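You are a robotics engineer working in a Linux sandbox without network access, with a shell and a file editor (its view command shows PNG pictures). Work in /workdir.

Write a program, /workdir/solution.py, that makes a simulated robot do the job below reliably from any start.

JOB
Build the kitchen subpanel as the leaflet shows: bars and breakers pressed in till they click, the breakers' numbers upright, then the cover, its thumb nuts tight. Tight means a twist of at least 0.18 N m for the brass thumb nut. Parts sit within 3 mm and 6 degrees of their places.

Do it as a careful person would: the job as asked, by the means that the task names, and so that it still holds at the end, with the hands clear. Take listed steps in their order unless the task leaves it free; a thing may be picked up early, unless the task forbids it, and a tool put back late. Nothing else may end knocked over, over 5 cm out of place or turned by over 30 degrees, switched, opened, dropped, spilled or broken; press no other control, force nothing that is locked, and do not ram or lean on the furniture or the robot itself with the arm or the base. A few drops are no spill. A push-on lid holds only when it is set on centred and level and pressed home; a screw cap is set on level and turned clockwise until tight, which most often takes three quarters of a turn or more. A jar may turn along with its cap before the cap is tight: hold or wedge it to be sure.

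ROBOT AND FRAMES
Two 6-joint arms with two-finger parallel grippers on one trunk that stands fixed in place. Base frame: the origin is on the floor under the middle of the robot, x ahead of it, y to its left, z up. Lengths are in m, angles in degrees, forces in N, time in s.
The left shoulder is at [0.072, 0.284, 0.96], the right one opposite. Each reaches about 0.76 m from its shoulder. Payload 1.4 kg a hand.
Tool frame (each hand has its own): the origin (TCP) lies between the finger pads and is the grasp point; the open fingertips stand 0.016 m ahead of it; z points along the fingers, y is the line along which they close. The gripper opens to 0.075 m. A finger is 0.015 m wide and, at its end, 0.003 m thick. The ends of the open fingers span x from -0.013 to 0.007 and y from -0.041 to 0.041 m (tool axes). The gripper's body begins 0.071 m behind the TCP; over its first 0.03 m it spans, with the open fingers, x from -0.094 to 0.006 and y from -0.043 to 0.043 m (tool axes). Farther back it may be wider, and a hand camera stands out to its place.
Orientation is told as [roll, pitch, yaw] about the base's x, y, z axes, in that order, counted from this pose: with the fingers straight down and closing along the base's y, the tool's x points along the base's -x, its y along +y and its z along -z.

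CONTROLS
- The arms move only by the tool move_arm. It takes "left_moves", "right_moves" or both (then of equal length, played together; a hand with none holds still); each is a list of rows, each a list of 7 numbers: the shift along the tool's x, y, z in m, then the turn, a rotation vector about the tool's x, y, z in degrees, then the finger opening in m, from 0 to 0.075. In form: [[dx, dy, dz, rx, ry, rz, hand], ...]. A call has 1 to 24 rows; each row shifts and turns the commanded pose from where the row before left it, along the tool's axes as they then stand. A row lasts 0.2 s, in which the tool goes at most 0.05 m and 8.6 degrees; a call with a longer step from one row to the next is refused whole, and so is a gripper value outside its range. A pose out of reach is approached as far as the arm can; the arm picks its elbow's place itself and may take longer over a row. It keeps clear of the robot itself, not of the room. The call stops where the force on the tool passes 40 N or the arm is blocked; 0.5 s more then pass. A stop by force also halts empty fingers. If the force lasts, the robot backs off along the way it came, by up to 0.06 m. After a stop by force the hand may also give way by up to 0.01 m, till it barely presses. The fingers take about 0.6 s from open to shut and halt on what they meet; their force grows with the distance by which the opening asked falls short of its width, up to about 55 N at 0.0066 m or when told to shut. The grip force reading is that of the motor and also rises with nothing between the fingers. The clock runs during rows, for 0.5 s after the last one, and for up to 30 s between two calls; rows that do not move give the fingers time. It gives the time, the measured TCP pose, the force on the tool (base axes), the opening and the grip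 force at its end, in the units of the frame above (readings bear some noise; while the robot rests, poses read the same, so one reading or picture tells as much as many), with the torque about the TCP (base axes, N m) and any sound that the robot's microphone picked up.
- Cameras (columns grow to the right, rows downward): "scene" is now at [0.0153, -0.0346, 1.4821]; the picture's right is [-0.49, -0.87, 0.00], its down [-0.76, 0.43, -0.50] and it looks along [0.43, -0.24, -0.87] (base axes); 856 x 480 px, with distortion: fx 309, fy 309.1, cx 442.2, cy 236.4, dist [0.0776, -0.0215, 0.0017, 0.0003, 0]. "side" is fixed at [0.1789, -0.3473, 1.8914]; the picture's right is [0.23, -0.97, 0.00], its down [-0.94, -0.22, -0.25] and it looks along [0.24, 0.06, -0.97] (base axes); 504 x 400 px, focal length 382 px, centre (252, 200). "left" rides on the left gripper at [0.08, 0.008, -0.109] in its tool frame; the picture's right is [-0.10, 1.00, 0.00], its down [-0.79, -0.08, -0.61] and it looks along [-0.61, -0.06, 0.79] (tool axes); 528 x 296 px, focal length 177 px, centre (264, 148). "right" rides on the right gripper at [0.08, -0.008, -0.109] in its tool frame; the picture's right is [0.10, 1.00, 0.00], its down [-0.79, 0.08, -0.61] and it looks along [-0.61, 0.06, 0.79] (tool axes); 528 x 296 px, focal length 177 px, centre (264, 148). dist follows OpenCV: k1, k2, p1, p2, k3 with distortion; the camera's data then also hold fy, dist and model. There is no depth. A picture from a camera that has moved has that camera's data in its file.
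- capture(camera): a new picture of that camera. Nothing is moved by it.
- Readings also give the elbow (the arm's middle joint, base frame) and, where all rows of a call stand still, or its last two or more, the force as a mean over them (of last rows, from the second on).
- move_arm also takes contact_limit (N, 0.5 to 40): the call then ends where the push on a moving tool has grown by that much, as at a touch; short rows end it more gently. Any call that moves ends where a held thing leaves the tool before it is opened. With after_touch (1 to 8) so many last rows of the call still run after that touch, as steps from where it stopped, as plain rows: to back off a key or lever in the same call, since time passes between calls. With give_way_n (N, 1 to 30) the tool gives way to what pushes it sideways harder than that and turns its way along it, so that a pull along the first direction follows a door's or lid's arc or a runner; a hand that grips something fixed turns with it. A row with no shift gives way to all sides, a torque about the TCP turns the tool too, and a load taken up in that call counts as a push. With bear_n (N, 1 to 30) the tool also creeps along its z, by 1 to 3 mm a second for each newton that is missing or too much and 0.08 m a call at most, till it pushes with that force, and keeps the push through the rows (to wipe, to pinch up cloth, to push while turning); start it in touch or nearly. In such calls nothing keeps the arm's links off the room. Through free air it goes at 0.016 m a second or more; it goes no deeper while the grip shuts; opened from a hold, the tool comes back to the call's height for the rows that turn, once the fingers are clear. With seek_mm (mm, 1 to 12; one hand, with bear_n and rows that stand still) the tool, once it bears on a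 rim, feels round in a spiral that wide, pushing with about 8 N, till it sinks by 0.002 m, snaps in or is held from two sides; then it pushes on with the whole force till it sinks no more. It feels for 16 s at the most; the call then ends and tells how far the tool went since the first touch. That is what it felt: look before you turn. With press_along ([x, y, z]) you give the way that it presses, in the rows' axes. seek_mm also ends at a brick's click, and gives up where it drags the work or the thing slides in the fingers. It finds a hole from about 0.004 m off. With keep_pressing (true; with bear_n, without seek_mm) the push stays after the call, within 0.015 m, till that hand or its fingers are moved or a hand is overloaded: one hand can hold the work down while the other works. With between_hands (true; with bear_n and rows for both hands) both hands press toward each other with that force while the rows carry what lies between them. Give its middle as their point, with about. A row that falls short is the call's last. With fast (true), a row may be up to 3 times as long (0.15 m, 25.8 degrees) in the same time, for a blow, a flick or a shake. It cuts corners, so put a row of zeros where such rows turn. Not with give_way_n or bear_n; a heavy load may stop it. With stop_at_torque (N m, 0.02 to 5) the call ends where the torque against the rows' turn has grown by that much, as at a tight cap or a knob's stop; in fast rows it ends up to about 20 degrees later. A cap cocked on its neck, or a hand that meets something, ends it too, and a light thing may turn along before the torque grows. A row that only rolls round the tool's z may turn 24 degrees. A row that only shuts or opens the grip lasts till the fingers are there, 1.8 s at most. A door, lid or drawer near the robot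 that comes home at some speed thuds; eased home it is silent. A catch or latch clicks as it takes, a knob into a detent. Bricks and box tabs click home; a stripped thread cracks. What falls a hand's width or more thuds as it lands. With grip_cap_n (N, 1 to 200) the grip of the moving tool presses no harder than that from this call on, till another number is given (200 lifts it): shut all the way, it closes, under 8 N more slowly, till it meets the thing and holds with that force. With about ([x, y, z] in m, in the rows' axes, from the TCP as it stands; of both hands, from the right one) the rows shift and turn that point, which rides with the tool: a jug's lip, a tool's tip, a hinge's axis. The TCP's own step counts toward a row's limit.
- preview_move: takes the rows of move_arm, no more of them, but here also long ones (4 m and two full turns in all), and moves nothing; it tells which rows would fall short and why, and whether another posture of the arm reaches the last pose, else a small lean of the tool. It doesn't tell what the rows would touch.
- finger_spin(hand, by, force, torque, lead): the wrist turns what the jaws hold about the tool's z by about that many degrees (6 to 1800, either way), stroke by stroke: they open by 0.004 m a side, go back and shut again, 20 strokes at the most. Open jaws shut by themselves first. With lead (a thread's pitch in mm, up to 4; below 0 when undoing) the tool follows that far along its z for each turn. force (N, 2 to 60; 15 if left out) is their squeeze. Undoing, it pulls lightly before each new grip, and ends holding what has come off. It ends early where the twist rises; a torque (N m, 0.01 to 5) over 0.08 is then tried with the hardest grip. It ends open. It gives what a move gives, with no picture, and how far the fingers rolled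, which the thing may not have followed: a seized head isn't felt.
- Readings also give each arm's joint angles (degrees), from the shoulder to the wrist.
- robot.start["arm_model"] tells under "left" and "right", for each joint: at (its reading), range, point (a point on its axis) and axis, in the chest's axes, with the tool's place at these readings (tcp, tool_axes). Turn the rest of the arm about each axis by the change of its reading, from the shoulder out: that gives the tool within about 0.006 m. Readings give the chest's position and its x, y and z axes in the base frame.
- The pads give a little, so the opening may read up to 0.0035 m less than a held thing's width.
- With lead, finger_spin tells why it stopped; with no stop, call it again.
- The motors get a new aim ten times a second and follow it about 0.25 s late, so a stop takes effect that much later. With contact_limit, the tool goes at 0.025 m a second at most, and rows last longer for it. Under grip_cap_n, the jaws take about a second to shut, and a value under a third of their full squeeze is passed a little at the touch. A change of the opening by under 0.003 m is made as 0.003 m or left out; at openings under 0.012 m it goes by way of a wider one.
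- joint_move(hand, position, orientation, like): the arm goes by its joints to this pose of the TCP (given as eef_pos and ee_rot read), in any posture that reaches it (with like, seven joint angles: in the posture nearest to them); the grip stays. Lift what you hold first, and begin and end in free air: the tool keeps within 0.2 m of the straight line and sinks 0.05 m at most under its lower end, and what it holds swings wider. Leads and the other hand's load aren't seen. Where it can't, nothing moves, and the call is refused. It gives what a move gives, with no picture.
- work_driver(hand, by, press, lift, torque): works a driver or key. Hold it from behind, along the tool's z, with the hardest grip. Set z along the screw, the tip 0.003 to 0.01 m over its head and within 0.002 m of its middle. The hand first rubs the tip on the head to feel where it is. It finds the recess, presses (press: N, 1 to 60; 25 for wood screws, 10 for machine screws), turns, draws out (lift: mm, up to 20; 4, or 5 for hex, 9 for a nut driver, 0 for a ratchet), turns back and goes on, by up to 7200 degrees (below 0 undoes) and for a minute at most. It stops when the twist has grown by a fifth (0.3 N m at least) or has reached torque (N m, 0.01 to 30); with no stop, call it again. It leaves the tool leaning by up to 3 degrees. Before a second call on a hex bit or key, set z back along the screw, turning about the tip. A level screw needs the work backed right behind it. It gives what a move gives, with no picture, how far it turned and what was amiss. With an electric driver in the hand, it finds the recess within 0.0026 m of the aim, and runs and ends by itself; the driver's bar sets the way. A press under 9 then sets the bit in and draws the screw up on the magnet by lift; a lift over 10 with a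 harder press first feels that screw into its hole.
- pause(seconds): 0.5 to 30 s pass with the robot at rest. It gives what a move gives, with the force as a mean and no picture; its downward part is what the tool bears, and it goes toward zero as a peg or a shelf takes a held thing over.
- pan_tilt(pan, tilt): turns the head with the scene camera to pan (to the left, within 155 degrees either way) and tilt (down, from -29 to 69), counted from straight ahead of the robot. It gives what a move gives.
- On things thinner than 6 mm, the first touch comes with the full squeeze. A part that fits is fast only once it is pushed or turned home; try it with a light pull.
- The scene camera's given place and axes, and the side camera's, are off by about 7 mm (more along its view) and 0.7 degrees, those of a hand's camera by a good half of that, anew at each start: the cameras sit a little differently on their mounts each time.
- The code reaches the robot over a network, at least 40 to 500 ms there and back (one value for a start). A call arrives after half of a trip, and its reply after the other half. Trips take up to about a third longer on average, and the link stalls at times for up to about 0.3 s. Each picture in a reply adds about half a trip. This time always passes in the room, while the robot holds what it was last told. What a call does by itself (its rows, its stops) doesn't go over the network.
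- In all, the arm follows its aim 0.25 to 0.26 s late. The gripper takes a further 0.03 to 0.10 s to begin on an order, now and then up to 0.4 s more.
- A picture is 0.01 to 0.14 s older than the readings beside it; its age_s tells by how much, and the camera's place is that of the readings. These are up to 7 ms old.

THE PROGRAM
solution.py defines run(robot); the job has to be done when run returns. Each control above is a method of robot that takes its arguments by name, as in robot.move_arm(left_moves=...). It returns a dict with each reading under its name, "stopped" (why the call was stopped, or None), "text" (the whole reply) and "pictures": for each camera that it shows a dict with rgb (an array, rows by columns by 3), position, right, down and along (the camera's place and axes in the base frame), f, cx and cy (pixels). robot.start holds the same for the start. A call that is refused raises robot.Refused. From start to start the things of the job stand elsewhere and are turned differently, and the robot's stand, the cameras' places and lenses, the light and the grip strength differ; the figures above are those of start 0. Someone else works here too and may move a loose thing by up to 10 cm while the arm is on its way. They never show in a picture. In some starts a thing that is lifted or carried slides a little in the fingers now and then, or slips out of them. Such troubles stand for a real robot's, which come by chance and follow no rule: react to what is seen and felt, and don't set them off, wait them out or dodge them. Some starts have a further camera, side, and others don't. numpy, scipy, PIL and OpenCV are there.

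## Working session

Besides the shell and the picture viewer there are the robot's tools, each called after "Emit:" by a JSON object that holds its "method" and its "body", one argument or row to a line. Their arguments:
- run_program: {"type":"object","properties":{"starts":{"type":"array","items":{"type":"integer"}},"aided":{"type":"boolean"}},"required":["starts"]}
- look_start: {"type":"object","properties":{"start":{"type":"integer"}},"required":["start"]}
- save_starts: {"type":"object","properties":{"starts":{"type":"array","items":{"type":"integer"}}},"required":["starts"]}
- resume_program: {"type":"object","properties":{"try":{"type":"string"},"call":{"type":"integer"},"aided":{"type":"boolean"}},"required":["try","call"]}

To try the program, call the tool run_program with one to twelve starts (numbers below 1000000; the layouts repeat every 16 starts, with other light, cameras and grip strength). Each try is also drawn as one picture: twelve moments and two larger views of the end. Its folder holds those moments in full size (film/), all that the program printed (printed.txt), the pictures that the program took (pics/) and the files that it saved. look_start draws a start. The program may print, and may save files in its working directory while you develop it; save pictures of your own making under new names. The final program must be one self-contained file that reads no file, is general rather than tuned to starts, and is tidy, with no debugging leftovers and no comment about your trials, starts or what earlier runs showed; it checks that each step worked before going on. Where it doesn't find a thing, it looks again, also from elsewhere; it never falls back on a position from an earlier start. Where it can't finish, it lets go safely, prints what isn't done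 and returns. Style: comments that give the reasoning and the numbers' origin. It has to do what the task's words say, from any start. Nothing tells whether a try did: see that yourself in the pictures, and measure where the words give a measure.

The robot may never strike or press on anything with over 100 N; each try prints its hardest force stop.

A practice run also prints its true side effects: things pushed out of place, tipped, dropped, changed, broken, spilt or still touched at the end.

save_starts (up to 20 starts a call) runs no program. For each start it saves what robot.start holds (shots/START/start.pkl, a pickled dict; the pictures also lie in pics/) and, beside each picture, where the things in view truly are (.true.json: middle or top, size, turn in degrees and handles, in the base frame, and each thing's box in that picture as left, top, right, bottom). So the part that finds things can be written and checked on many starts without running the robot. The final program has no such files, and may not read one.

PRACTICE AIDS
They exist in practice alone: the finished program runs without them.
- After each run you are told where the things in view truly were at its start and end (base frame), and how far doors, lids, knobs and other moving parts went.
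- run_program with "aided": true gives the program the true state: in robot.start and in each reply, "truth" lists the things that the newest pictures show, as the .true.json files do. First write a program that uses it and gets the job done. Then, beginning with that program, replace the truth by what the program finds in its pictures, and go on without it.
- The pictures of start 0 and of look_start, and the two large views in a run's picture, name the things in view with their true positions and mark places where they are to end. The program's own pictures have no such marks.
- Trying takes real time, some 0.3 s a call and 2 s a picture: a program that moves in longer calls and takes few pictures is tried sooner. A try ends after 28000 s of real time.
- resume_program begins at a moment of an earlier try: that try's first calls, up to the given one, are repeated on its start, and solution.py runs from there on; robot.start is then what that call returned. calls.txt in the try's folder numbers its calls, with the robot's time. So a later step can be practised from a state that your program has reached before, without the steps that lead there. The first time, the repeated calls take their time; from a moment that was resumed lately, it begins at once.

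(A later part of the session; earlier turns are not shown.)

Emit:
{"method": "run_program", "body": {
  "starts": [32,33,34,36,37,38,39,42,43,44,45,47],
  "aided": true
}}

```text
start 32: the program ran to its end; ended at 2724 s after 1335 calls; force stops 0; side effects: subpanel cover is still touched; cover nut is still touched; picture: runs/041_start32/film.png
truly, at the start (base frame, m): grey subpanel cover middle [0.526, 0.125, 0.74], turned 6.0 degrees; red breaker middle [0.5, -0.372, 0.764], turned 105.0 degrees; blue breaker middle [0.447, -0.464, 0.764], turned -73.0 degrees; white breaker middle [0.373, -0.651, 0.742], turned -12.0 degrees; wide green breaker middle [0.569, -0.47, 0.755], turned 85.0 degrees; red breaker middle [0.338, -0.259, 0.742], turned 161.0 degrees; red breaker middle [0.46, -0.553, 0.764], turned -22.0 degrees; blue breaker middle [0.377, -0.571, 0.764], turned -86.0 degrees; white breaker middle [0.697, -0.538, 0.742], turned -59.0 degrees; blue breaker middle [0.58, -0.593, 0.742], turned 129.0 degrees; short neutral bar middle [0.549, -0.029, 0.737], turned 3.0 degrees; short neutral bar middle [0.423, -0.206, 0.742], turned -86.0 degrees; long brass ground bar middle [0.358, -0.111, 0.737], turned -171.0 degrees; brass thumb nut middle [0.416, -0.062, 0.738], turned -89.0 degrees; brass thumb nut middle [0.362, -0.027, 0.738], turned 17.0 degrees; brass thumb nut middle [0.693, -0.303, 0.738], turned -153.0 degrees
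truly, at the end (base frame, m): grey subpanel cover middle [0.551, -0.199, 0.802], turned -90.0 degrees; red breaker middle [0.55, -0.213, 0.779], turned -90.0 degrees; blue breaker middle [0.55, -0.111, 0.779], turned -90.0 degrees; white breaker middle [0.55, -0.137, 0.779], turned -90.0 degrees; wide green breaker middle [0.55, -0.175, 0.779], turned -90.0 degrees; red breaker middle [0.55, -0.238, 0.779], turned -90.0 degrees; red breaker middle [0.55, -0.086, 0.779], turned -90.0 degrees; blue breaker middle [0.55, -0.263, 0.779], turned -90.0 degrees; white breaker middle [0.55, -0.289, 0.779], turned -90.0 degrees; blue breaker middle [0.55, -0.314, 0.779], turned -90.0 degrees; short neutral bar middle [0.482, -0.258, 0.766], turned 90.0 degrees; short neutral bar middle [0.482, -0.142, 0.766], turned 90.0 degrees; long brass ground bar middle [0.618, -0.2, 0.766], turned -90.0 degrees; brass thumb nut middle [0.632, -0.068, 0.802], turned -76.0 degrees; brass thumb nut middle [0.632, -0.332, 0.802], turned 159.0 degrees; brass thumb nut middle [0.693, -0.303, 0.738], turned -153.0 degrees
1335 t2724 230, in grip
    self.send([[0] * 6 + [self.opening]], **options)
    ~~~~~~~~~^^^^^^^^^^^^^^^^^^^^^^^^^^^^^^^^^^^^^^^
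  File "/workdir/src/arm.py", line 126, in send
    self.take(self.robot.move_arm(**{self.hand + "_moves": np.array(moves[k:k + 24], float).tolist()}, **options))
              ~~~~~~~~~~~~~~~~~~~^^^^^^^^^^^^^^^^^^^^^^^^^^^^^^^^^^^^^^^^^^^^^^^^^^^^^^^^^^^^^^^^^^^^^^^^^^^^^^^^
  File "/workdir/src/tap.py", line 11, in call
    if time.time()-s.t0>s.limit: raise TimeoutError('wall limit')
                                 ^^^^^^^^^^^^^^^^^^^^^^^^^^^^^^^^
TimeoutError: wall limit

start 33: the program ran to its end; ended at 2861 s after 1604 calls; force stops 0; side effects: cover nut is still touched; picture: runs/041_start33/film.png
truly, at the start (base frame, m): grey subpanel cover middle [0.517, 0.306, 0.74], turned 0.0 degrees; red breaker middle [0.501, -0.222, 0.742], turned 66.0 degrees; blue breaker middle [0.47, -0.399, 0.742], turned -66.0 degrees; white breaker middle [0.616, -0.375, 0.742], turned 147.0 degrees; wide green breaker middle [0.716, -0.079, 0.755], turned -20.0 degrees; red breaker middle [0.321, -0.164, 0.742], turned -18.0 degrees; red breaker middle [0.391, -0.27, 0.742], turned 93.0 degrees; blue breaker middle [0.38, -0.335, 0.764], turned -88.0 degrees; white breaker middle [0.355, -0.399, 0.742], turned -54.0 degrees; blue breaker middle [0.669, -0.238, 0.742], turned -77.0 degrees; short neutral bar middle [0.351, 0.073, 0.737], turned -62.0 degrees; short neutral bar middle [0.425, -0.002, 0.737], turned 92.0 degrees; long brass ground bar middle [0.416, 0.106, 0.737], turned 82.0 degrees; brass thumb nut middle [0.32, 0.188, 0.738], turned -46.0 degrees; brass thumb nut middle [0.379, -0.026, 0.738], turned 85.0 degrees; brass thumb nut middle [0.418, -0.167, 0.738], turned -94.0 degrees
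truly, at the end (base frame, m): grey subpanel cover middle [0.551, -0.002, 0.802], turned -90.0 degrees; red breaker middle [0.55, -0.038, 0.779], turned -90.0 degrees; blue breaker middle [0.55, -0.064, 0.779], turned -91.0 degrees; white breaker middle [0.55, -0.089, 0.779], turned -91.0 degrees; wide green breaker middle [0.55, 0.025, 0.779], turned -90.0 degrees; red breaker middle [0.55, -0.013, 0.779], turned -90.0 degrees; red breaker middle [0.55, 0.114, 0.778], turned -90.0 degrees; blue breaker middle [0.55, 0.089, 0.779], turned -90.0 degrees; white breaker middle [0.55, 0.063, 0.779], turned -90.0 degrees; blue breaker middle [0.55, -0.115, 0.779], turned -91.0 degrees; short neutral bar middle [0.482, 0.058, 0.766], turned -90.0 degrees; short neutral bar middle [0.482, -0.058, 0.766], turned -90.0 degrees; long brass ground bar middle [0.618, 0.0, 0.766], turned 90.0 degrees; brass thumb nut middle [0.468, -0.132, 0.806], turned 163.0 degrees; brass thumb nut middle [0.468, 0.132, 0.801], turned -78.0 degrees; brass thumb nut middle [0.632, 0.132, 0.801], turned -62.0 degrees
/workdir/src/devlog.py:57: RuntimeWarning: invalid value encountered in arccos
  lean=lambda T:np.degrees(np.arccos(-(T@k.tools[g])[2,2]))
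1604 t2861 230, in grip
    self.send([[0] * 6 + [self.opening]], **options)
    ~~~~~~~~~^^^^^^^^^^^^^^^^^^^^^^^^^^^^^^^^^^^^^^^
  File "/workdir/src/arm.py", line 126, in send
    self.take(self.robot.move_arm(**{self.hand + "_moves": np.array(moves[k:k + 24], float).tolist()}, **options))
              ~~~~~~~~~~~~~~~~~~~^^^^^^^^^^^^^^^^^^^^^^^^^^^^^^^^^^^^^^^^^^^^^^^^^^^^^^^^^^^^^^^^^^^^^^^^^^^^^^^^
  File "/workdir/src/tap.py", line 11, in call
    if time.time()-s.t0>s.limit: raise TimeoutError('wall limit')
                                 ^^^^^^^^^^^^^^^^^^^^^^^^^^^^^^^^
TimeoutError: wall limit

start 34: the program ran to its end; ended at 2743 s after 1441 calls; force stops 0; side effects: none; picture: runs/041_start34/film.png
truly, at the start (base frame, m): grey subpanel cover middle [0.529, 0.315, 0.74], turned 11.0 degrees; red breaker middle [0.688, -0.309, 0.742], turned 147.0 degrees; blue breaker middle [0.639, -0.459, 0.742], turned -14.0 degrees; white breaker middle [0.475, -0.263, 0.742], turned -18.0 degrees; wide green breaker middle [0.509, -0.374, 0.755], turned -156.0 degrees; red breaker middle [0.403, -0.205, 0.742], turned -18.0 degrees; red breaker middle [0.664, -0.192, 0.742], turned 117.0 degrees; blue breaker middle [0.574, -0.239, 0.742], turned -176.0 degrees; white breaker middle [0.347, -0.299, 0.742], turned -69.0 degrees; blue breaker middle [0.394, -0.469, 0.742], turned 84.0 degrees; short neutral bar middle [0.423, 0.13, 0.742], turned -95.0 degrees; short neutral bar middle [0.4, 0.034, 0.742], turned -55.0 degrees; long brass ground bar middle [0.403, -0.091, 0.742], turned -93.0 degrees; brass thumb nut middle [0.36, 0.139, 0.738], turned 156.0 degrees; brass thumb nut middle [0.351, -0.052, 0.738], turned -157.0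 degrees; brass thumb nut middle [0.331, 0.082, 0.738], turned 110.0 degrees
truly, at the end (base frame, m): grey subpanel cover middle [0.551, 0.0, 0.802], turned -90.0 degrees; red breaker middle [0.55, -0.013, 0.779], turned -90.0 degrees; blue breaker middle [0.55, -0.064, 0.779], turned -90.0 degrees; white breaker middle [0.55, -0.089, 0.779], turned -90.0 degrees; wide green breaker middle [0.55, 0.025, 0.779], turned -90.0 degrees; red breaker middle [0.55, 0.114, 0.779], turned -90.0 degrees; red breaker middle [0.55, -0.038, 0.779], turned -90.0 degrees; blue breaker middle [0.55, -0.115, 0.779], turned -90.0 degrees; white breaker middle [0.55, 0.063, 0.779], turned -90.0 degrees; blue breaker middle [0.55, 0.089, 0.779], turned -90.0 degrees; short neutral bar middle [0.482, -0.058, 0.766], turned 91.0 degrees; short neutral bar middle [0.482, 0.058, 0.766], turned -90.0 degrees; long brass ground bar middle [0.618, 0.0, 0.766], turned -90.0 degrees; brass thumb nut middle [0.468, 0.132, 0.801], turned -178.0 degrees; brass thumb nut middle [0.632, 0.132, 0.801], turned -67.0 degrees; brass thumb nut middle [0.468, -0.132, 0.801], turned -162.0 degrees
1441 t2743 end 0

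start 36: the program ran to its end; ended at 2977 s after 1656 calls; force stops 28, the hardest at 42 N; side effects: cover nut is still touched; picture: runs/041_start36/film.png
truly, at the start (base frame, m): grey subpanel cover middle [0.575, 0.229, 0.74], turned 4.0 degrees; red breaker middle [0.367, -0.461, 0.742], turned -160.0 degrees; blue breaker middle [0.498, -0.347, 0.742], turned 163.0 degrees; white breaker middle [0.474, -0.269, 0.764], turned -87.0 degrees; wide green breaker middle [0.708, -0.257, 0.755], turned 78.0 degrees; red breaker middle [0.565, -0.455, 0.742], turned 6.0 degrees; red breaker middle [0.449, -0.464, 0.742], turned 5.0 degrees; blue breaker middle [0.584, -0.254, 0.742], turned 20.0 degrees; white breaker middle [0.367, -0.34, 0.742], turned -155.0 degrees; blue breaker middle [0.631, -0.366, 0.764], turned -84.0 degrees; short neutral bar middle [0.422, 0.063, 0.742], turned -98.0 degrees; short neutral bar middle [0.414, -0.047, 0.737], turned 44.0 degrees; long brass ground bar middle [0.411, -0.177, 0.737], turned 127.0 degrees; brass thumb nut middle [0.349, 0.047, 0.738], turned -163.0 degrees; brass thumb nut middle [0.346, -0.007, 0.738], turned 164.0 degrees; brass thumb nut middle [0.345, -0.093, 0.738], turned -44.0 degrees
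truly, at the end (base frame, m): grey subpanel cover middle [0.549, -0.051, 0.802], turned -90.0 degrees; red breaker middle [0.55, 0.064, 0.779], turned -90.0 degrees; blue breaker middle [0.55, -0.114, 0.779], turned -90.0 degrees; white breaker middle [0.55, -0.139, 0.779], turned -90.0 degrees; wide green breaker middle [0.55, -0.025, 0.779], turned -90.0 degrees; red breaker middle [0.55, -0.088, 0.779], turned -90.0 degrees; red breaker middle [0.55, -0.063, 0.779], turned -90.0 degrees; blue breaker middle [0.55, -0.164, 0.779], turned -90.0 degrees; white breaker middle [0.55, 0.013, 0.779], turned -90.0 degrees; blue breaker middle [0.55, 0.039, 0.779], turned -90.0 degrees; short neutral bar middle [0.482, 0.008, 0.766], turned -90.0 degrees; short neutral bar middle [0.482, -0.108, 0.766], turned -91.0 degrees; long brass ground bar middle [0.618, -0.05, 0.766], turned -90.0 degrees; brass thumb nut middle [0.669, 0.115, 0.738], turned 157.0 degrees; brass thumb nut middle [0.324, -0.001, 0.738], turned -146.0 degrees; brass thumb nut middle [0.633, -0.182, 0.823], turned -78.0 degrees
/workdir/src/devlog.py:57: RuntimeWarning: invalid value encountered in arccos
  lean=lambda T:np.degrees(np.arccos(-(T@k.tools[g])[2,2]))
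1631 t2921 13 thumb nut FAILED
1656 t2976 ions)
    ~~~~~~~~~^^^^^^^^^^^^^^^^^^^^^^^^^^^^^^^^^^^^^^^^^^^^^^^^^^^^^^^^^^^^^^^^^^^^^^^^^^^^^^^^^^^^^^^^^^^^^^^^^^^
  File "/workdir/src/arm.py", line 126, in send
    self.take(self.robot.move_arm(**{self.hand + "_moves": np.array(moves[k:k + 24], float).tolist()}, **options))
              ~~~~~~~~~~~~~~~~~~~^^^^^^^^^^^^^^^^^^^^^^^^^^^^^^^^^^^^^^^^^^^^^^^^^^^^^^^^^^^^^^^^^^^^^^^^^^^^^^^^
  File "/workdir/src/tap.py", line 11, in call
    if time.time()-s.t0>s.limit: raise TimeoutError('wall limit')
                                 ^^^^^^^^^^^^^^^^^^^^^^^^^^^^^^^^
TimeoutError: wall limit

start 37: the program ran to its end; ended at 3117 s after 1627 calls; force stops 3, the hardest at 46 N; side effects: none; picture: runs/041_start37/film.png
truly, at the start (base frame, m): grey subpanel cover middle [0.566, 0.296, 0.74], turned -13.0 degrees; red breaker middle [0.733, -0.074, 0.742], turned 0.0 degrees; blue breaker middle [0.517, -0.42, 0.742], turned -79.0 degrees; white breaker middle [0.72, -0.357, 0.742], turned -124.0 degrees; wide green breaker middle [0.378, -0.209, 0.755], turned 73.0 degrees; red breaker middle [0.432, -0.447, 0.764], turned 12.0 degrees; red breaker middle [0.375, -0.419, 0.742], turned -85.0 degrees; blue breaker middle [0.472, -0.312, 0.742], turned 81.0 degrees; white breaker middle [0.616, -0.304, 0.742], turned -127.0 degrees; blue breaker middle [0.717, -0.204, 0.742], turned 136.0 degrees; short neutral bar middle [0.385, 0.091, 0.742], turned -94.0 degrees; short neutral bar middle [0.423, 0.058, 0.737], turned 91.0 degrees; long brass ground bar middle [0.4, -0.068, 0.742], turned -81.0 degrees; brass thumb nut middle [0.347, 0.059, 0.738], turned -92.0 degrees; brass thumb nut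 middle [0.551, -0.214, 0.738], turned 80.0 degrees; brass thumb nut middle [0.351, -0.05, 0.738], turned -92.0 degrees
truly, at the end (base frame, m): grey subpanel cover middle [0.551, -0.001, 0.802], turned -90.0 degrees; red breaker middle [0.55, -0.038, 0.779], turned -90.0 degrees; blue breaker middle [0.55, -0.064, 0.779], turned -90.0 degrees; white breaker middle [0.55, -0.089, 0.779], turned -90.0 degrees; wide green breaker middle [0.55, 0.025, 0.779], turned -90.0 degrees; red breaker middle [0.55, 0.114, 0.779], turned -90.0 degrees; red breaker middle [0.55, -0.013, 0.779], turned -90.0 degrees; blue breaker middle [0.55, -0.115, 0.779], turned -90.0 degrees; white breaker middle [0.55, 0.063, 0.779], turned -90.0 degrees; blue breaker middle [0.55, 0.089, 0.779], turned -90.0 degrees; short neutral bar middle [0.482, -0.058, 0.766], turned -89.0 degrees; long brass ground bar middle [0.618, 0.0, 0.766], turned 90.0 degrees; brass thumb nut middle [0.632, 0.132, 0.801], turned 140.0 degrees; brass thumb nut middle [0.468, -0.132, 0.801], turned -93.0 degrees; brass thumb nut middle [0.632, -0.132, 0.801], turned 36.0 degrees; brass thumb nut middle [0.395, 0.139, 0.738], turned 11.0 degrees
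1505 t2830 15 thumb nut FAILED
1627 t3117 ions)
    ~~~~~~~~~^^^^^^^^^^^^^^^^^^^^^^^^^^^^^^^^^^^^^^^^^^^^^^^^^^^^^^^^^^^^^^^^^^^^^^^^^^^^^^^^^^^^^^^^^^^^^^^^^^^
  File "/workdir/src/arm.py", line 126, in send
    self.take(self.robot.move_arm(**{self.hand + "_moves": np.array(moves[k:k + 24], float).tolist()}, **options))
              ~~~~~~~~~~~~~~~~~~~^^^^^^^^^^^^^^^^^^^^^^^^^^^^^^^^^^^^^^^^^^^^^^^^^^^^^^^^^^^^^^^^^^^^^^^^^^^^^^^^
  File "/workdir/src/tap.py", line 11, in call
    if time.time()-s.t0>s.limit: raise TimeoutError('wall limit')
                                 ^^^^^^^^^^^^^^^^^^^^^^^^^^^^^^^^
TimeoutError: wall limit

start 38: the program ran to its end; ended at 2891 s after 1594 calls; force stops 0; side effects: blue breaker on the floor; picture: runs/041_start38/film.png
truly, at the start (base frame, m): grey subpanel cover middle [0.577, 0.307, 0.74], turned 1.0 degrees; red breaker middle [0.708, -0.412, 0.742], turned 43.0 degrees; blue breaker middle [0.585, -0.341, 0.764], turned -94.0 degrees; white breaker middle [0.699, -0.173, 0.742], turned -86.0 degrees; wide green breaker middle [0.582, -0.225, 0.755], turned -179.0 degrees; red breaker middle [0.357, -0.287, 0.742], turned 88.0 degrees; red breaker middle [0.455, -0.31, 0.764], turned -101.0 degrees; blue breaker middle [0.462, -0.225, 0.742], turned -97.0 degrees; white breaker middle [0.473, -0.404, 0.742], turned 65.0 degrees; blue breaker middle [0.729, -0.295, 0.742], turned -174.0 degrees; short neutral bar middle [0.398, 0.106, 0.742], turned -92.0 degrees; short neutral bar middle [0.393, -0.064, 0.737], turned 11.0 degrees; long brass ground bar middle [0.383, -0.16, 0.737], turned -160.0 degrees; brass thumb nut middle [0.386, 0.22, 0.738], turned 86.0 degrees; brass thumb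 nut middle [0.341, 0.081, 0.738], turned 81.0 degrees; brass thumb nut middle [0.512, -0.169, 0.738], turned -156.0 degrees
truly, at the end (base frame, m): grey subpanel cover middle [0.577, 0.307, 0.74], turned 1.0 degrees; red breaker middle [0.55, -0.038, 0.779], turned -90.0 degrees; blue breaker middle [0.276, -0.406, 0.012], turned 93.0 degrees; white breaker middle [0.55, -0.089, 0.779], turned -90.0 degrees; wide green breaker middle [0.55, 0.025, 0.779], turned -90.0 degrees; red breaker middle [0.55, -0.013, 0.779], turned -90.0 degrees; red breaker middle [0.411, -0.082, 0.742], turned -87.0 degrees; blue breaker middle [0.55, -0.064, 0.779], turned -90.0 degrees; white breaker middle [0.55, 0.063, 0.779], turned -90.0 degrees; blue breaker middle [0.55, -0.115, 0.779], turned -90.0 degrees; short neutral bar middle [0.482, 0.058, 0.766], turned -90.0 degrees; short neutral bar middle [0.482, -0.058, 0.766], turned 90.0 degrees; long brass ground bar middle [0.618, 0.0, 0.766], turned 90.0 degrees; brass thumb nut middle [0.386, 0.22, 0.738], turned 86.0 degrees; brass thumb nut middle [0.341, 0.081, 0.738], turned 81.0 degrees; brass thumb nut middle [0.512, -0.169, 0.738], turned -156.0 degrees
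1114 t2034 7 blue breaker FAILED
/workdir/src/devlog.py:57: RuntimeWarning: invalid value encountered in arccos
  lean=lambda T:np.degrees(np.arccos(-(T@k.tools[g])[2,2]))
1594 t2890 end 1

start 39: the program ran to its end; ended at 2394 s after 1535 calls; force stops 0; side effects: none; picture: runs/041_start39/film.png
truly, at the start (base frame, m): grey subpanel cover middle [0.472, 0.41, 0.74], turned -2.0 degrees; red breaker middle [0.489, -0.331, 0.764], turned -1.0 degrees; blue breaker middle [0.354, -0.328, 0.742], turned -25.0 degrees; white breaker middle [0.695, -0.29, 0.742], turned -68.0 degrees; wide green breaker middle [0.568, -0.1, 0.764], turned -100.0 degrees; red breaker middle [0.441, -0.33, 0.742], turned 136.0 degrees; red breaker middle [0.478, -0.166, 0.764], turned -83.0 degrees; blue breaker middle [0.427, -0.23, 0.742], turned -94.0 degrees; white breaker middle [0.584, -0.327, 0.742], turned 85.0 degrees; blue breaker middle [0.687, -0.177, 0.742], turned 79.0 degrees; short neutral bar middle [0.425, 0.093, 0.737], turned -92.0 degrees; short neutral bar middle [0.697, -0.081, 0.737], turned 8.0 degrees; long brass ground bar middle [0.446, -0.092, 0.737], turned 167.0 degrees; brass thumb nut middle [0.343, 0.008, 0.738], turned -58.0 degrees; brass thumb nut middle [0.366, 0.081, 0.738], turned -78.0 degrees; brass thumb nut middle [0.341, -0.173, 0.738], turned 22.0 degrees
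truly, at the end (base frame, m): grey subpanel cover middle [0.472, 0.41, 0.74], turned -2.0 degrees; red breaker middle [0.55, 0.214, 0.779], turned -90.0 degrees; blue breaker middle [0.362, -0.112, 0.764], turned 30.0 degrees; white breaker middle [0.55, 0.011, 0.779], turned -90.0 degrees; wide green breaker middle [0.55, 0.125, 0.779], turned -90.0 degrees; red breaker middle [0.55, 0.062, 0.779], turned -90.0 degrees; red breaker middle [0.55, 0.087, 0.779], turned -89.0 degrees; blue breaker middle [0.55, 0.189, 0.778], turned -90.0 degrees; white breaker middle [0.55, 0.163, 0.779], turned -90.0 degrees; blue breaker middle [0.55, -0.015, 0.779], turned -90.0 degrees; short neutral bar middle [0.482, 0.158, 0.766], turned 90.0 degrees; short neutral bar middle [0.482, 0.042, 0.766], turned -90.0 degrees; long brass ground bar middle [0.618, 0.094, 0.769], turned -90.0 degrees; brass thumb nut middle [0.343, 0.008, 0.738], turned -58.0 degrees; brass thumb nut middle [0.366, 0.081, 0.738], turned -78.0 degrees; brass thumb nut middle [0.341, -0.173, 0.738], turned 22.0 degrees
322 t640 0 ground bar FAILED
/workdir/src/devlog.py:57: RuntimeWarning: invalid value encountered in arccos
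  lean=lambda T:np.degrees(np.arccos(-(T@k.tools[g])[2,2]))
1535 t2394 end 1

start 42: the program ran to its end; ended at 3170 s after 1621 calls; force stops 0; side effects: none; picture: runs/041_start42/film.png
truly, at the start (base frame, m): grey subpanel cover middle [0.596, 0.221, 0.74], turned -6.0 degrees; red breaker middle [0.662, -0.5, 0.742], turned 170.0 degrees; blue breaker middle [0.5, -0.38, 0.742], turned -66.0 degrees; white breaker middle [0.519, -0.305, 0.742], turned -137.0 degrees; wide green breaker middle [0.72, -0.348, 0.755], turned -140.0 degrees; red breaker middle [0.391, -0.552, 0.742], turned 116.0 degrees; red breaker middle [0.715, -0.217, 0.742], turned 148.0 degrees; blue breaker middle [0.365, -0.275, 0.742], turned 143.0 degrees; white breaker middle [0.387, -0.438, 0.742], turned -29.0 degrees; blue breaker middle [0.511, -0.494, 0.742], turned 139.0 degrees; short neutral bar middle [0.414, 0.046, 0.742], turned -81.0 degrees; short neutral bar middle [0.403, -0.072, 0.737], turned -132.0 degrees; long brass ground bar middle [0.414, -0.174, 0.742], turned -91.0 degrees; brass thumb nut middle [0.365, 0.001, 0.738], turned 33.0 degrees; brass thumb nut middle [0.336, -0.057, 0.738], turned -85.0 degrees; brass thumb nut middle [0.32, -0.104, 0.738], turned -147.0 degrees
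truly, at the end (base frame, m): grey subpanel cover middle [0.551, -0.1, 0.802], turned -90.0 degrees; red breaker middle [0.55, -0.138, 0.778], turned -90.0 degrees; blue breaker middle [0.55, -0.011, 0.779], turned -91.0 degrees; white breaker middle [0.55, -0.189, 0.779], turned -90.0 degrees; wide green breaker middle [0.55, -0.075, 0.779], turned -91.0 degrees; red breaker middle [0.55, 0.014, 0.779], turned -91.0 degrees; red breaker middle [0.55, -0.113, 0.779], turned -90.0 degrees; blue breaker middle [0.55, -0.164, 0.779], turned -90.0 degrees; white breaker middle [0.55, -0.037, 0.779], turned -90.0 degrees; blue breaker middle [0.55, -0.215, 0.778], turned -91.0 degrees; short neutral bar middle [0.482, -0.042, 0.766], turned -90.0 degrees; short neutral bar middle [0.482, -0.158, 0.766], turned -90.0 degrees; long brass ground bar middle [0.618, -0.1, 0.766], turned -90.0 degrees; brass thumb nut middle [0.632, 0.032, 0.807], turned -18.0 degrees; brass thumb nut middle [0.336, -0.057, 0.738], turned -85.0 degrees; brass thumb nut middle [0.32, -0.104, 0.738], turned -147.0 degrees
/workdir/src/devlog.py:57: RuntimeWarning: invalid value encountered in arccos
  lean=lambda T:np.degrees(np.arccos(-(T@k.tools[g])[2,2]))
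1621 t3170 ions)
    ~~~~~~~~~^^^^^^^^^^^^^^^^^^^^^^^^^^^^^^^^^^^^^^^^^^^^^^^^^^^^^^^^^^^^^^^^^^^^^^^^^^^^^^^^^^^^^^^^^^^^^^^^^^^
  File "/workdir/src/arm.py", line 126, in send
    self.take(self.robot.move_arm(**{self.hand + "_moves": np.array(moves[k:k + 24], float).tolist()}, **options))
              ~~~~~~~~~~~~~~~~~~~^^^^^^^^^^^^^^^^^^^^^^^^^^^^^^^^^^^^^^^^^^^^^^^^^^^^^^^^^^^^^^^^^^^^^^^^^^^^^^^^
  File "/workdir/src/tap.py", line 11, in call
    if time.time()-s.t0>s.limit: raise TimeoutError('wall limit')
                                 ^^^^^^^^^^^^^^^^^^^^^^^^^^^^^^^^
TimeoutError: wall limit

start 43: the program ran to its end; ended at 1708 s after 826 calls; force stops 0; side effects: green breaker on the floor; picture: runs/041_start43/film.png
truly, at the start (base frame, m): grey subpanel cover middle [0.53, 0.295, 0.74], turned 18.0 degrees; red breaker middle [0.693, -0.343, 0.764], turned -113.0 degrees; blue breaker middle [0.49, -0.294, 0.742], turned 171.0 degrees; white breaker middle [0.498, -0.216, 0.764], turned -79.0 degrees; wide green breaker middle [0.599, -0.216, 0.764], turned -85.0 degrees; red breaker middle [0.5, -0.401, 0.742], turned -92.0 degrees; red breaker middle [0.611, -0.441, 0.742], turned -77.0 degrees; blue breaker middle [0.378, -0.408, 0.742], turned -156.0 degrees; white breaker middle [0.413, -0.105, 0.742], turned -178.0 degrees; blue breaker middle [0.598, -0.309, 0.764], turned -113.0 degrees; short neutral bar middle [0.326, 0.037, 0.737], turned 116.0 degrees; short neutral bar middle [0.378, 0.106, 0.737], turned 169.0 degrees; long brass ground bar middle [0.72, -0.131, 0.737], turned 119.0 degrees; brass thumb nut middle [0.411, -0.201, 0.738], turned -40.0 degrees; brass thumb nut middle [0.34, -0.029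, 0.738], turned 93.0 degrees; brass thumb nut middle [0.395, -0.26, 0.738], turned -48.0 degrees
truly, at the end (base frame, m): grey subpanel cover middle [0.53, 0.295, 0.74], turned 18.0 degrees; red breaker middle [0.693, -0.345, 0.764], turned -112.0 degrees; blue breaker middle [0.488, -0.299, 0.742], turned 173.0 degrees; white breaker middle [0.455, -0.239, 0.764], turned -104.0 degrees; wide green breaker middle [-0.524, 0.252, 0.038], turned -93.0 degrees; red breaker middle [0.5, -0.401, 0.742], turned -92.0 degrees; red breaker middle [0.611, -0.441, 0.742], turned -77.0 degrees; blue breaker middle [0.378, -0.408, 0.742], turned -156.0 degrees; white breaker middle [0.413, -0.105, 0.742], turned -178.0 degrees; blue breaker middle [0.353, -0.309, 0.764], turned -120.0 degrees; short neutral bar middle [0.482, -0.058, 0.766], turned 89.0 degrees; short neutral bar middle [0.482, 0.058, 0.766], turned 89.0 degrees; long brass ground bar middle [0.618, -0.001, 0.767], turned -90.0 degrees; brass thumb nut middle [0.411, -0.201, 0.738], turned -40.0 degrees; brass thumb nut middle [0.34, -0.029, 0.738], turned 93.0 degrees; brass thumb nut middle [0.395, -0.26, 0.738], turned -48.0 degrees
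334 t746 0 ground bar FAILED
825 t1697 3 green breaker FAILED
826 t1708 end 2

start 44: the program ran to its end; ended at 2784 s after 1559 calls; force stops 0; side effects: none; picture: runs/041_start44/film.png
truly, at the start (base frame, m): grey subpanel cover middle [0.493, 0.314, 0.74], turned 1.0 degrees; red breaker middle [0.501, -0.294, 0.742], turned -111.0 degrees; blue breaker middle [0.383, -0.263, 0.764], turned -91.0 degrees; white breaker middle [0.489, -0.21, 0.742], turned -164.0 degrees; wide green breaker middle [0.685, -0.214, 0.755], turned 123.0 degrees; red breaker middle [0.38, -0.22, 0.764], turned -92.0 degrees; red breaker middle [0.311, -0.377, 0.742], turned -176.0 degrees; blue breaker middle [0.486, -0.414, 0.742], turned 26.0 degrees; white breaker middle [0.632, -0.44, 0.742], turned -54.0 degrees; blue breaker middle [0.384, -0.339, 0.742], turned -24.0 degrees; short neutral bar middle [0.391, 0.161, 0.737], turned 167.0 degrees; short neutral bar middle [0.412, -0.004, 0.742], turned -108.0 degrees; long brass ground bar middle [0.345, -0.021, 0.737], turned 64.0 degrees; brass thumb nut middle [0.364, 0.065, 0.738], turned -123.0 degrees; brass thumb nut middle [0.335, -0.168, 0.738], turned 171.0 degrees; brass thumb nut middle [0.318, 0.141, 0.738], turned 97.0 degrees
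truly, at the end (base frame, m): grey subpanel cover middle [0.551, -0.001, 0.802], turned -90.0 degrees; red breaker middle [0.55, -0.038, 0.779], turned -90.0 degrees; blue breaker middle [0.55, 0.089, 0.779], turned -90.0 degrees; white breaker middle [0.55, -0.089, 0.779], turned -91.0 degrees; wide green breaker middle [0.55, 0.025, 0.779], turned -90.0 degrees; red breaker middle [0.55, 0.114, 0.779], turned -90.0 degrees; red breaker middle [0.55, -0.013, 0.779], turned -90.0 degrees; blue breaker middle [0.55, -0.064, 0.779], turned -90.0 degrees; white breaker middle [0.55, 0.063, 0.779], turned -90.0 degrees; blue breaker middle [0.55, -0.115, 0.779], turned -91.0 degrees; short neutral bar middle [0.482, -0.058, 0.766], turned 90.0 degrees; short neutral bar middle [0.482, 0.058, 0.766], turned -89.0 degrees; long brass ground bar middle [0.618, 0.0, 0.766], turned 90.0 degrees; brass thumb nut middle [0.632, 0.132, 0.801], turned 125.0 degrees; brass thumb nut middle [0.468, -0.132, 0.801], turned -107.0 degrees; brass thumb nut middle [0.468, 0.132, 0.801], turned -32.0 degrees
/workdir/src/devlog.py:57: RuntimeWarning: invalid value encountered in arccos
  lean=lambda T:np.degrees(np.arccos(-(T@k.tools[g])[2,2]))
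1559 t2784 end 0

start 45: the program ran to its end; ended at 3031 s after 1692 calls; force stops 0; side effects: cover nut is still touched; picture: runs/041_start45/film.png
truly, at the start (base frame, m): grey subpanel cover middle [0.488, 0.414, 0.74], turned 6.0 degrees; red breaker middle [0.477, -0.294, 0.742], turned 65.0 degrees; blue breaker middle [0.358, -0.35, 0.742], turned -119.0 degrees; white breaker middle [0.652, -0.321, 0.742], turned 159.0 degrees; wide green breaker middle [0.69, -0.078, 0.755], turned -129.0 degrees; red breaker middle [0.509, -0.105, 0.742], turned -142.0 degrees; red breaker middle [0.484, -0.213, 0.742], turned -120.0 degrees; blue breaker middle [0.375, -0.252, 0.742], turned -135.0 degrees; white breaker middle [0.377, -0.13, 0.742], turned -138.0 degrees; blue breaker middle [0.671, -0.201, 0.742], turned -5.0 degrees; short neutral bar middle [0.396, 0.014, 0.737], turned 53.0 degrees; short neutral bar middle [0.424, 0.104, 0.742], turned -91.0 degrees; long brass ground bar middle [0.331, 0.079, 0.742], turned -92.0 degrees; brass thumb nut middle [0.427, 0.201, 0.738], turned 56.0 degrees; brass thumb nut middle [0.334, 0.197, 0.738], turned 6.0 degrees; brass thumb nut middle [0.375, 0.097, 0.738], turned 81.0 degrees
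truly, at the end (base frame, m): grey subpanel cover middle [0.55, 0.101, 0.802], turned -90.0 degrees; red breaker middle [0.55, 0.214, 0.779], turned -90.0 degrees; blue breaker middle [0.55, 0.189, 0.779], turned -91.0 degrees; white breaker middle [0.55, 0.011, 0.78], turned -90.0 degrees; wide green breaker middle [0.55, 0.125, 0.779], turned -90.0 degrees; red breaker middle [0.55, 0.087, 0.779], turned -90.0 degrees; red breaker middle [0.55, 0.062, 0.779], turned -90.0 degrees; blue breaker middle [0.55, -0.014, 0.778], turned -90.0 degrees; white breaker middle [0.55, 0.163, 0.779], turned -90.0 degrees; blue breaker middle [0.55, 0.036, 0.779], turned -90.0 degrees; short neutral bar middle [0.482, 0.042, 0.766], turned -90.0 degrees; short neutral bar middle [0.482, 0.158, 0.766], turned 90.0 degrees; long brass ground bar middle [0.618, 0.1, 0.766], turned 90.0 degrees; brass thumb nut middle [0.427, 0.201, 0.738], turned 56.0 degrees; brass thumb nut middle [0.468, 0.232, 0.802], turned 71.0 degrees; brass thumb nut middle [0.632, -0.032, 0.801], turned 121.0 degrees
/workdir/src/devlog.py:57: RuntimeWarning: invalid value encountered in arccos
  lean=lambda T:np.degrees(np.arccos(-(T@k.tools[g])[2,2]))
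1692 t3031 230, in grip
    self.send([[0] * 6 + [self.opening]], **options)
    ~~~~~~~~~^^^^^^^^^^^^^^^^^^^^^^^^^^^^^^^^^^^^^^^
  File "/workdir/src/arm.py", line 126, in send
    self.take(self.robot.move_arm(**{self.hand + "_moves": np.array(moves[k:k + 24], float).tolist()}, **options))
              ~~~~~~~~~~~~~~~~~~~^^^^^^^^^^^^^^^^^^^^^^^^^^^^^^^^^^^^^^^^^^^^^^^^^^^^^^^^^^^^^^^^^^^^^^^^^^^^^^^^
  File "/workdir/src/tap.py", line 11, in call
    if time.time()-s.t0>s.limit: raise TimeoutError('wall limit')
                                 ^^^^^^^^^^^^^^^^^^^^^^^^^^^^^^^^
TimeoutError: wall limit

start 47: the program ran to its end; ended at 2900 s after 1696 calls; force stops 1, the hardest at 40 N; side effects: cover nut is still touched; picture: runs/041_start47/film.png
truly, at the start (base frame, m): grey subpanel cover middle [0.582, 0.294, 0.74], turned 8.0 degrees; red breaker middle [0.704, -0.425, 0.742], turned 110.0 degrees; blue breaker middle [0.48, -0.352, 0.742], turned -61.0 degrees; white breaker middle [0.539, -0.223, 0.742], turned 109.0 degrees; wide green breaker middle [0.668, -0.215, 0.755], turned -157.0 degrees; red breaker middle [0.383, -0.177, 0.742], turned -5.0 degrees; red breaker middle [0.582, -0.346, 0.742], turned 171.0 degrees; blue breaker middle [0.368, -0.284, 0.742], turned -3.0 degrees; white breaker middle [0.392, -0.483, 0.742], turned 49.0 degrees; blue breaker middle [0.686, -0.322, 0.742], turned 176.0 degrees; short neutral bar middle [0.413, 0.103, 0.742], turned -87.0 degrees; short neutral bar middle [0.426, 0.017, 0.742], turned -91.0 degrees; long brass ground bar middle [0.332, -0.037, 0.737], turned 85.0 degrees; brass thumb nut middle [0.368, 0.131, 0.738], turned -152.0 degrees; brass thumb nut middle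 [0.339, 0.186, 0.738], turned -59.0 degrees; brass thumb nut middle [0.391, -0.058, 0.738], turned -131.0 degrees
truly, at the end (base frame, m): grey subpanel cover middle [0.551, 0.001, 0.802], turned -90.0 degrees; red breaker middle [0.55, -0.038, 0.779], turned -89.0 degrees; blue breaker middle [0.55, 0.089, 0.778], turned -90.0 degrees; white breaker middle [0.55, -0.089, 0.779], turned -90.0 degrees; wide green breaker middle [0.55, 0.025, 0.779], turned -89.0 degrees; red breaker middle [0.55, 0.114, 0.779], turned -90.0 degrees; red breaker middle [0.55, -0.013, 0.779], turned -89.0 degrees; blue breaker middle [0.55, -0.064, 0.779], turned -89.0 degrees; white breaker middle [0.55, 0.063, 0.779], turned -90.0 degrees; blue breaker middle [0.55, -0.115, 0.779], turned -90.0 degrees; short neutral bar middle [0.482, 0.058, 0.766], turned -90.0 degrees; short neutral bar middle [0.482, -0.058, 0.766], turned -91.0 degrees; long brass ground bar middle [0.618, 0.0, 0.766], turned 90.0 degrees; brass thumb nut middle [0.632, -0.132, 0.801], turned 123.0 degrees; brass thumb nut middle [0.468, 0.132, 0.803], turned 117.0 degrees; brass thumb nut middle [0.632, 0.132, 0.801], turned -119.0 degrees
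/workdir/src/devlog.py:57: RuntimeWarning: invalid value encountered in arccos
  lean=lambda T:np.degrees(np.arccos(-(T@k.tools[g])[2,2]))
1696 t2900 230, in grip
    self.send([[0] * 6 + [self.opening]], **options)
    ~~~~~~~~~^^^^^^^^^^^^^^^^^^^^^^^^^^^^^^^^^^^^^^^
  File "/workdir/src/arm.py", line 126, in send
    self.take(self.robot.move_arm(**{self.hand + "_moves": np.array(moves[k:k + 24], float).tolist()}, **options))
              ~~~~~~~~~~~~~~~~~~~^^^^^^^^^^^^^^^^^^^^^^^^^^^^^^^^^^^^^^^^^^^^^^^^^^^^^^^^^^^^^^^^^^^^^^^^^^^^^^^^
  File "/workdir/src/tap.py", line 11, in call
    if time.time()-s.t0>s.limit: raise TimeoutError('wall limit')
                                 ^^^^^^^^^^^^^^^^^^^^^^^^^^^^^^^^
TimeoutError: wall limit
```

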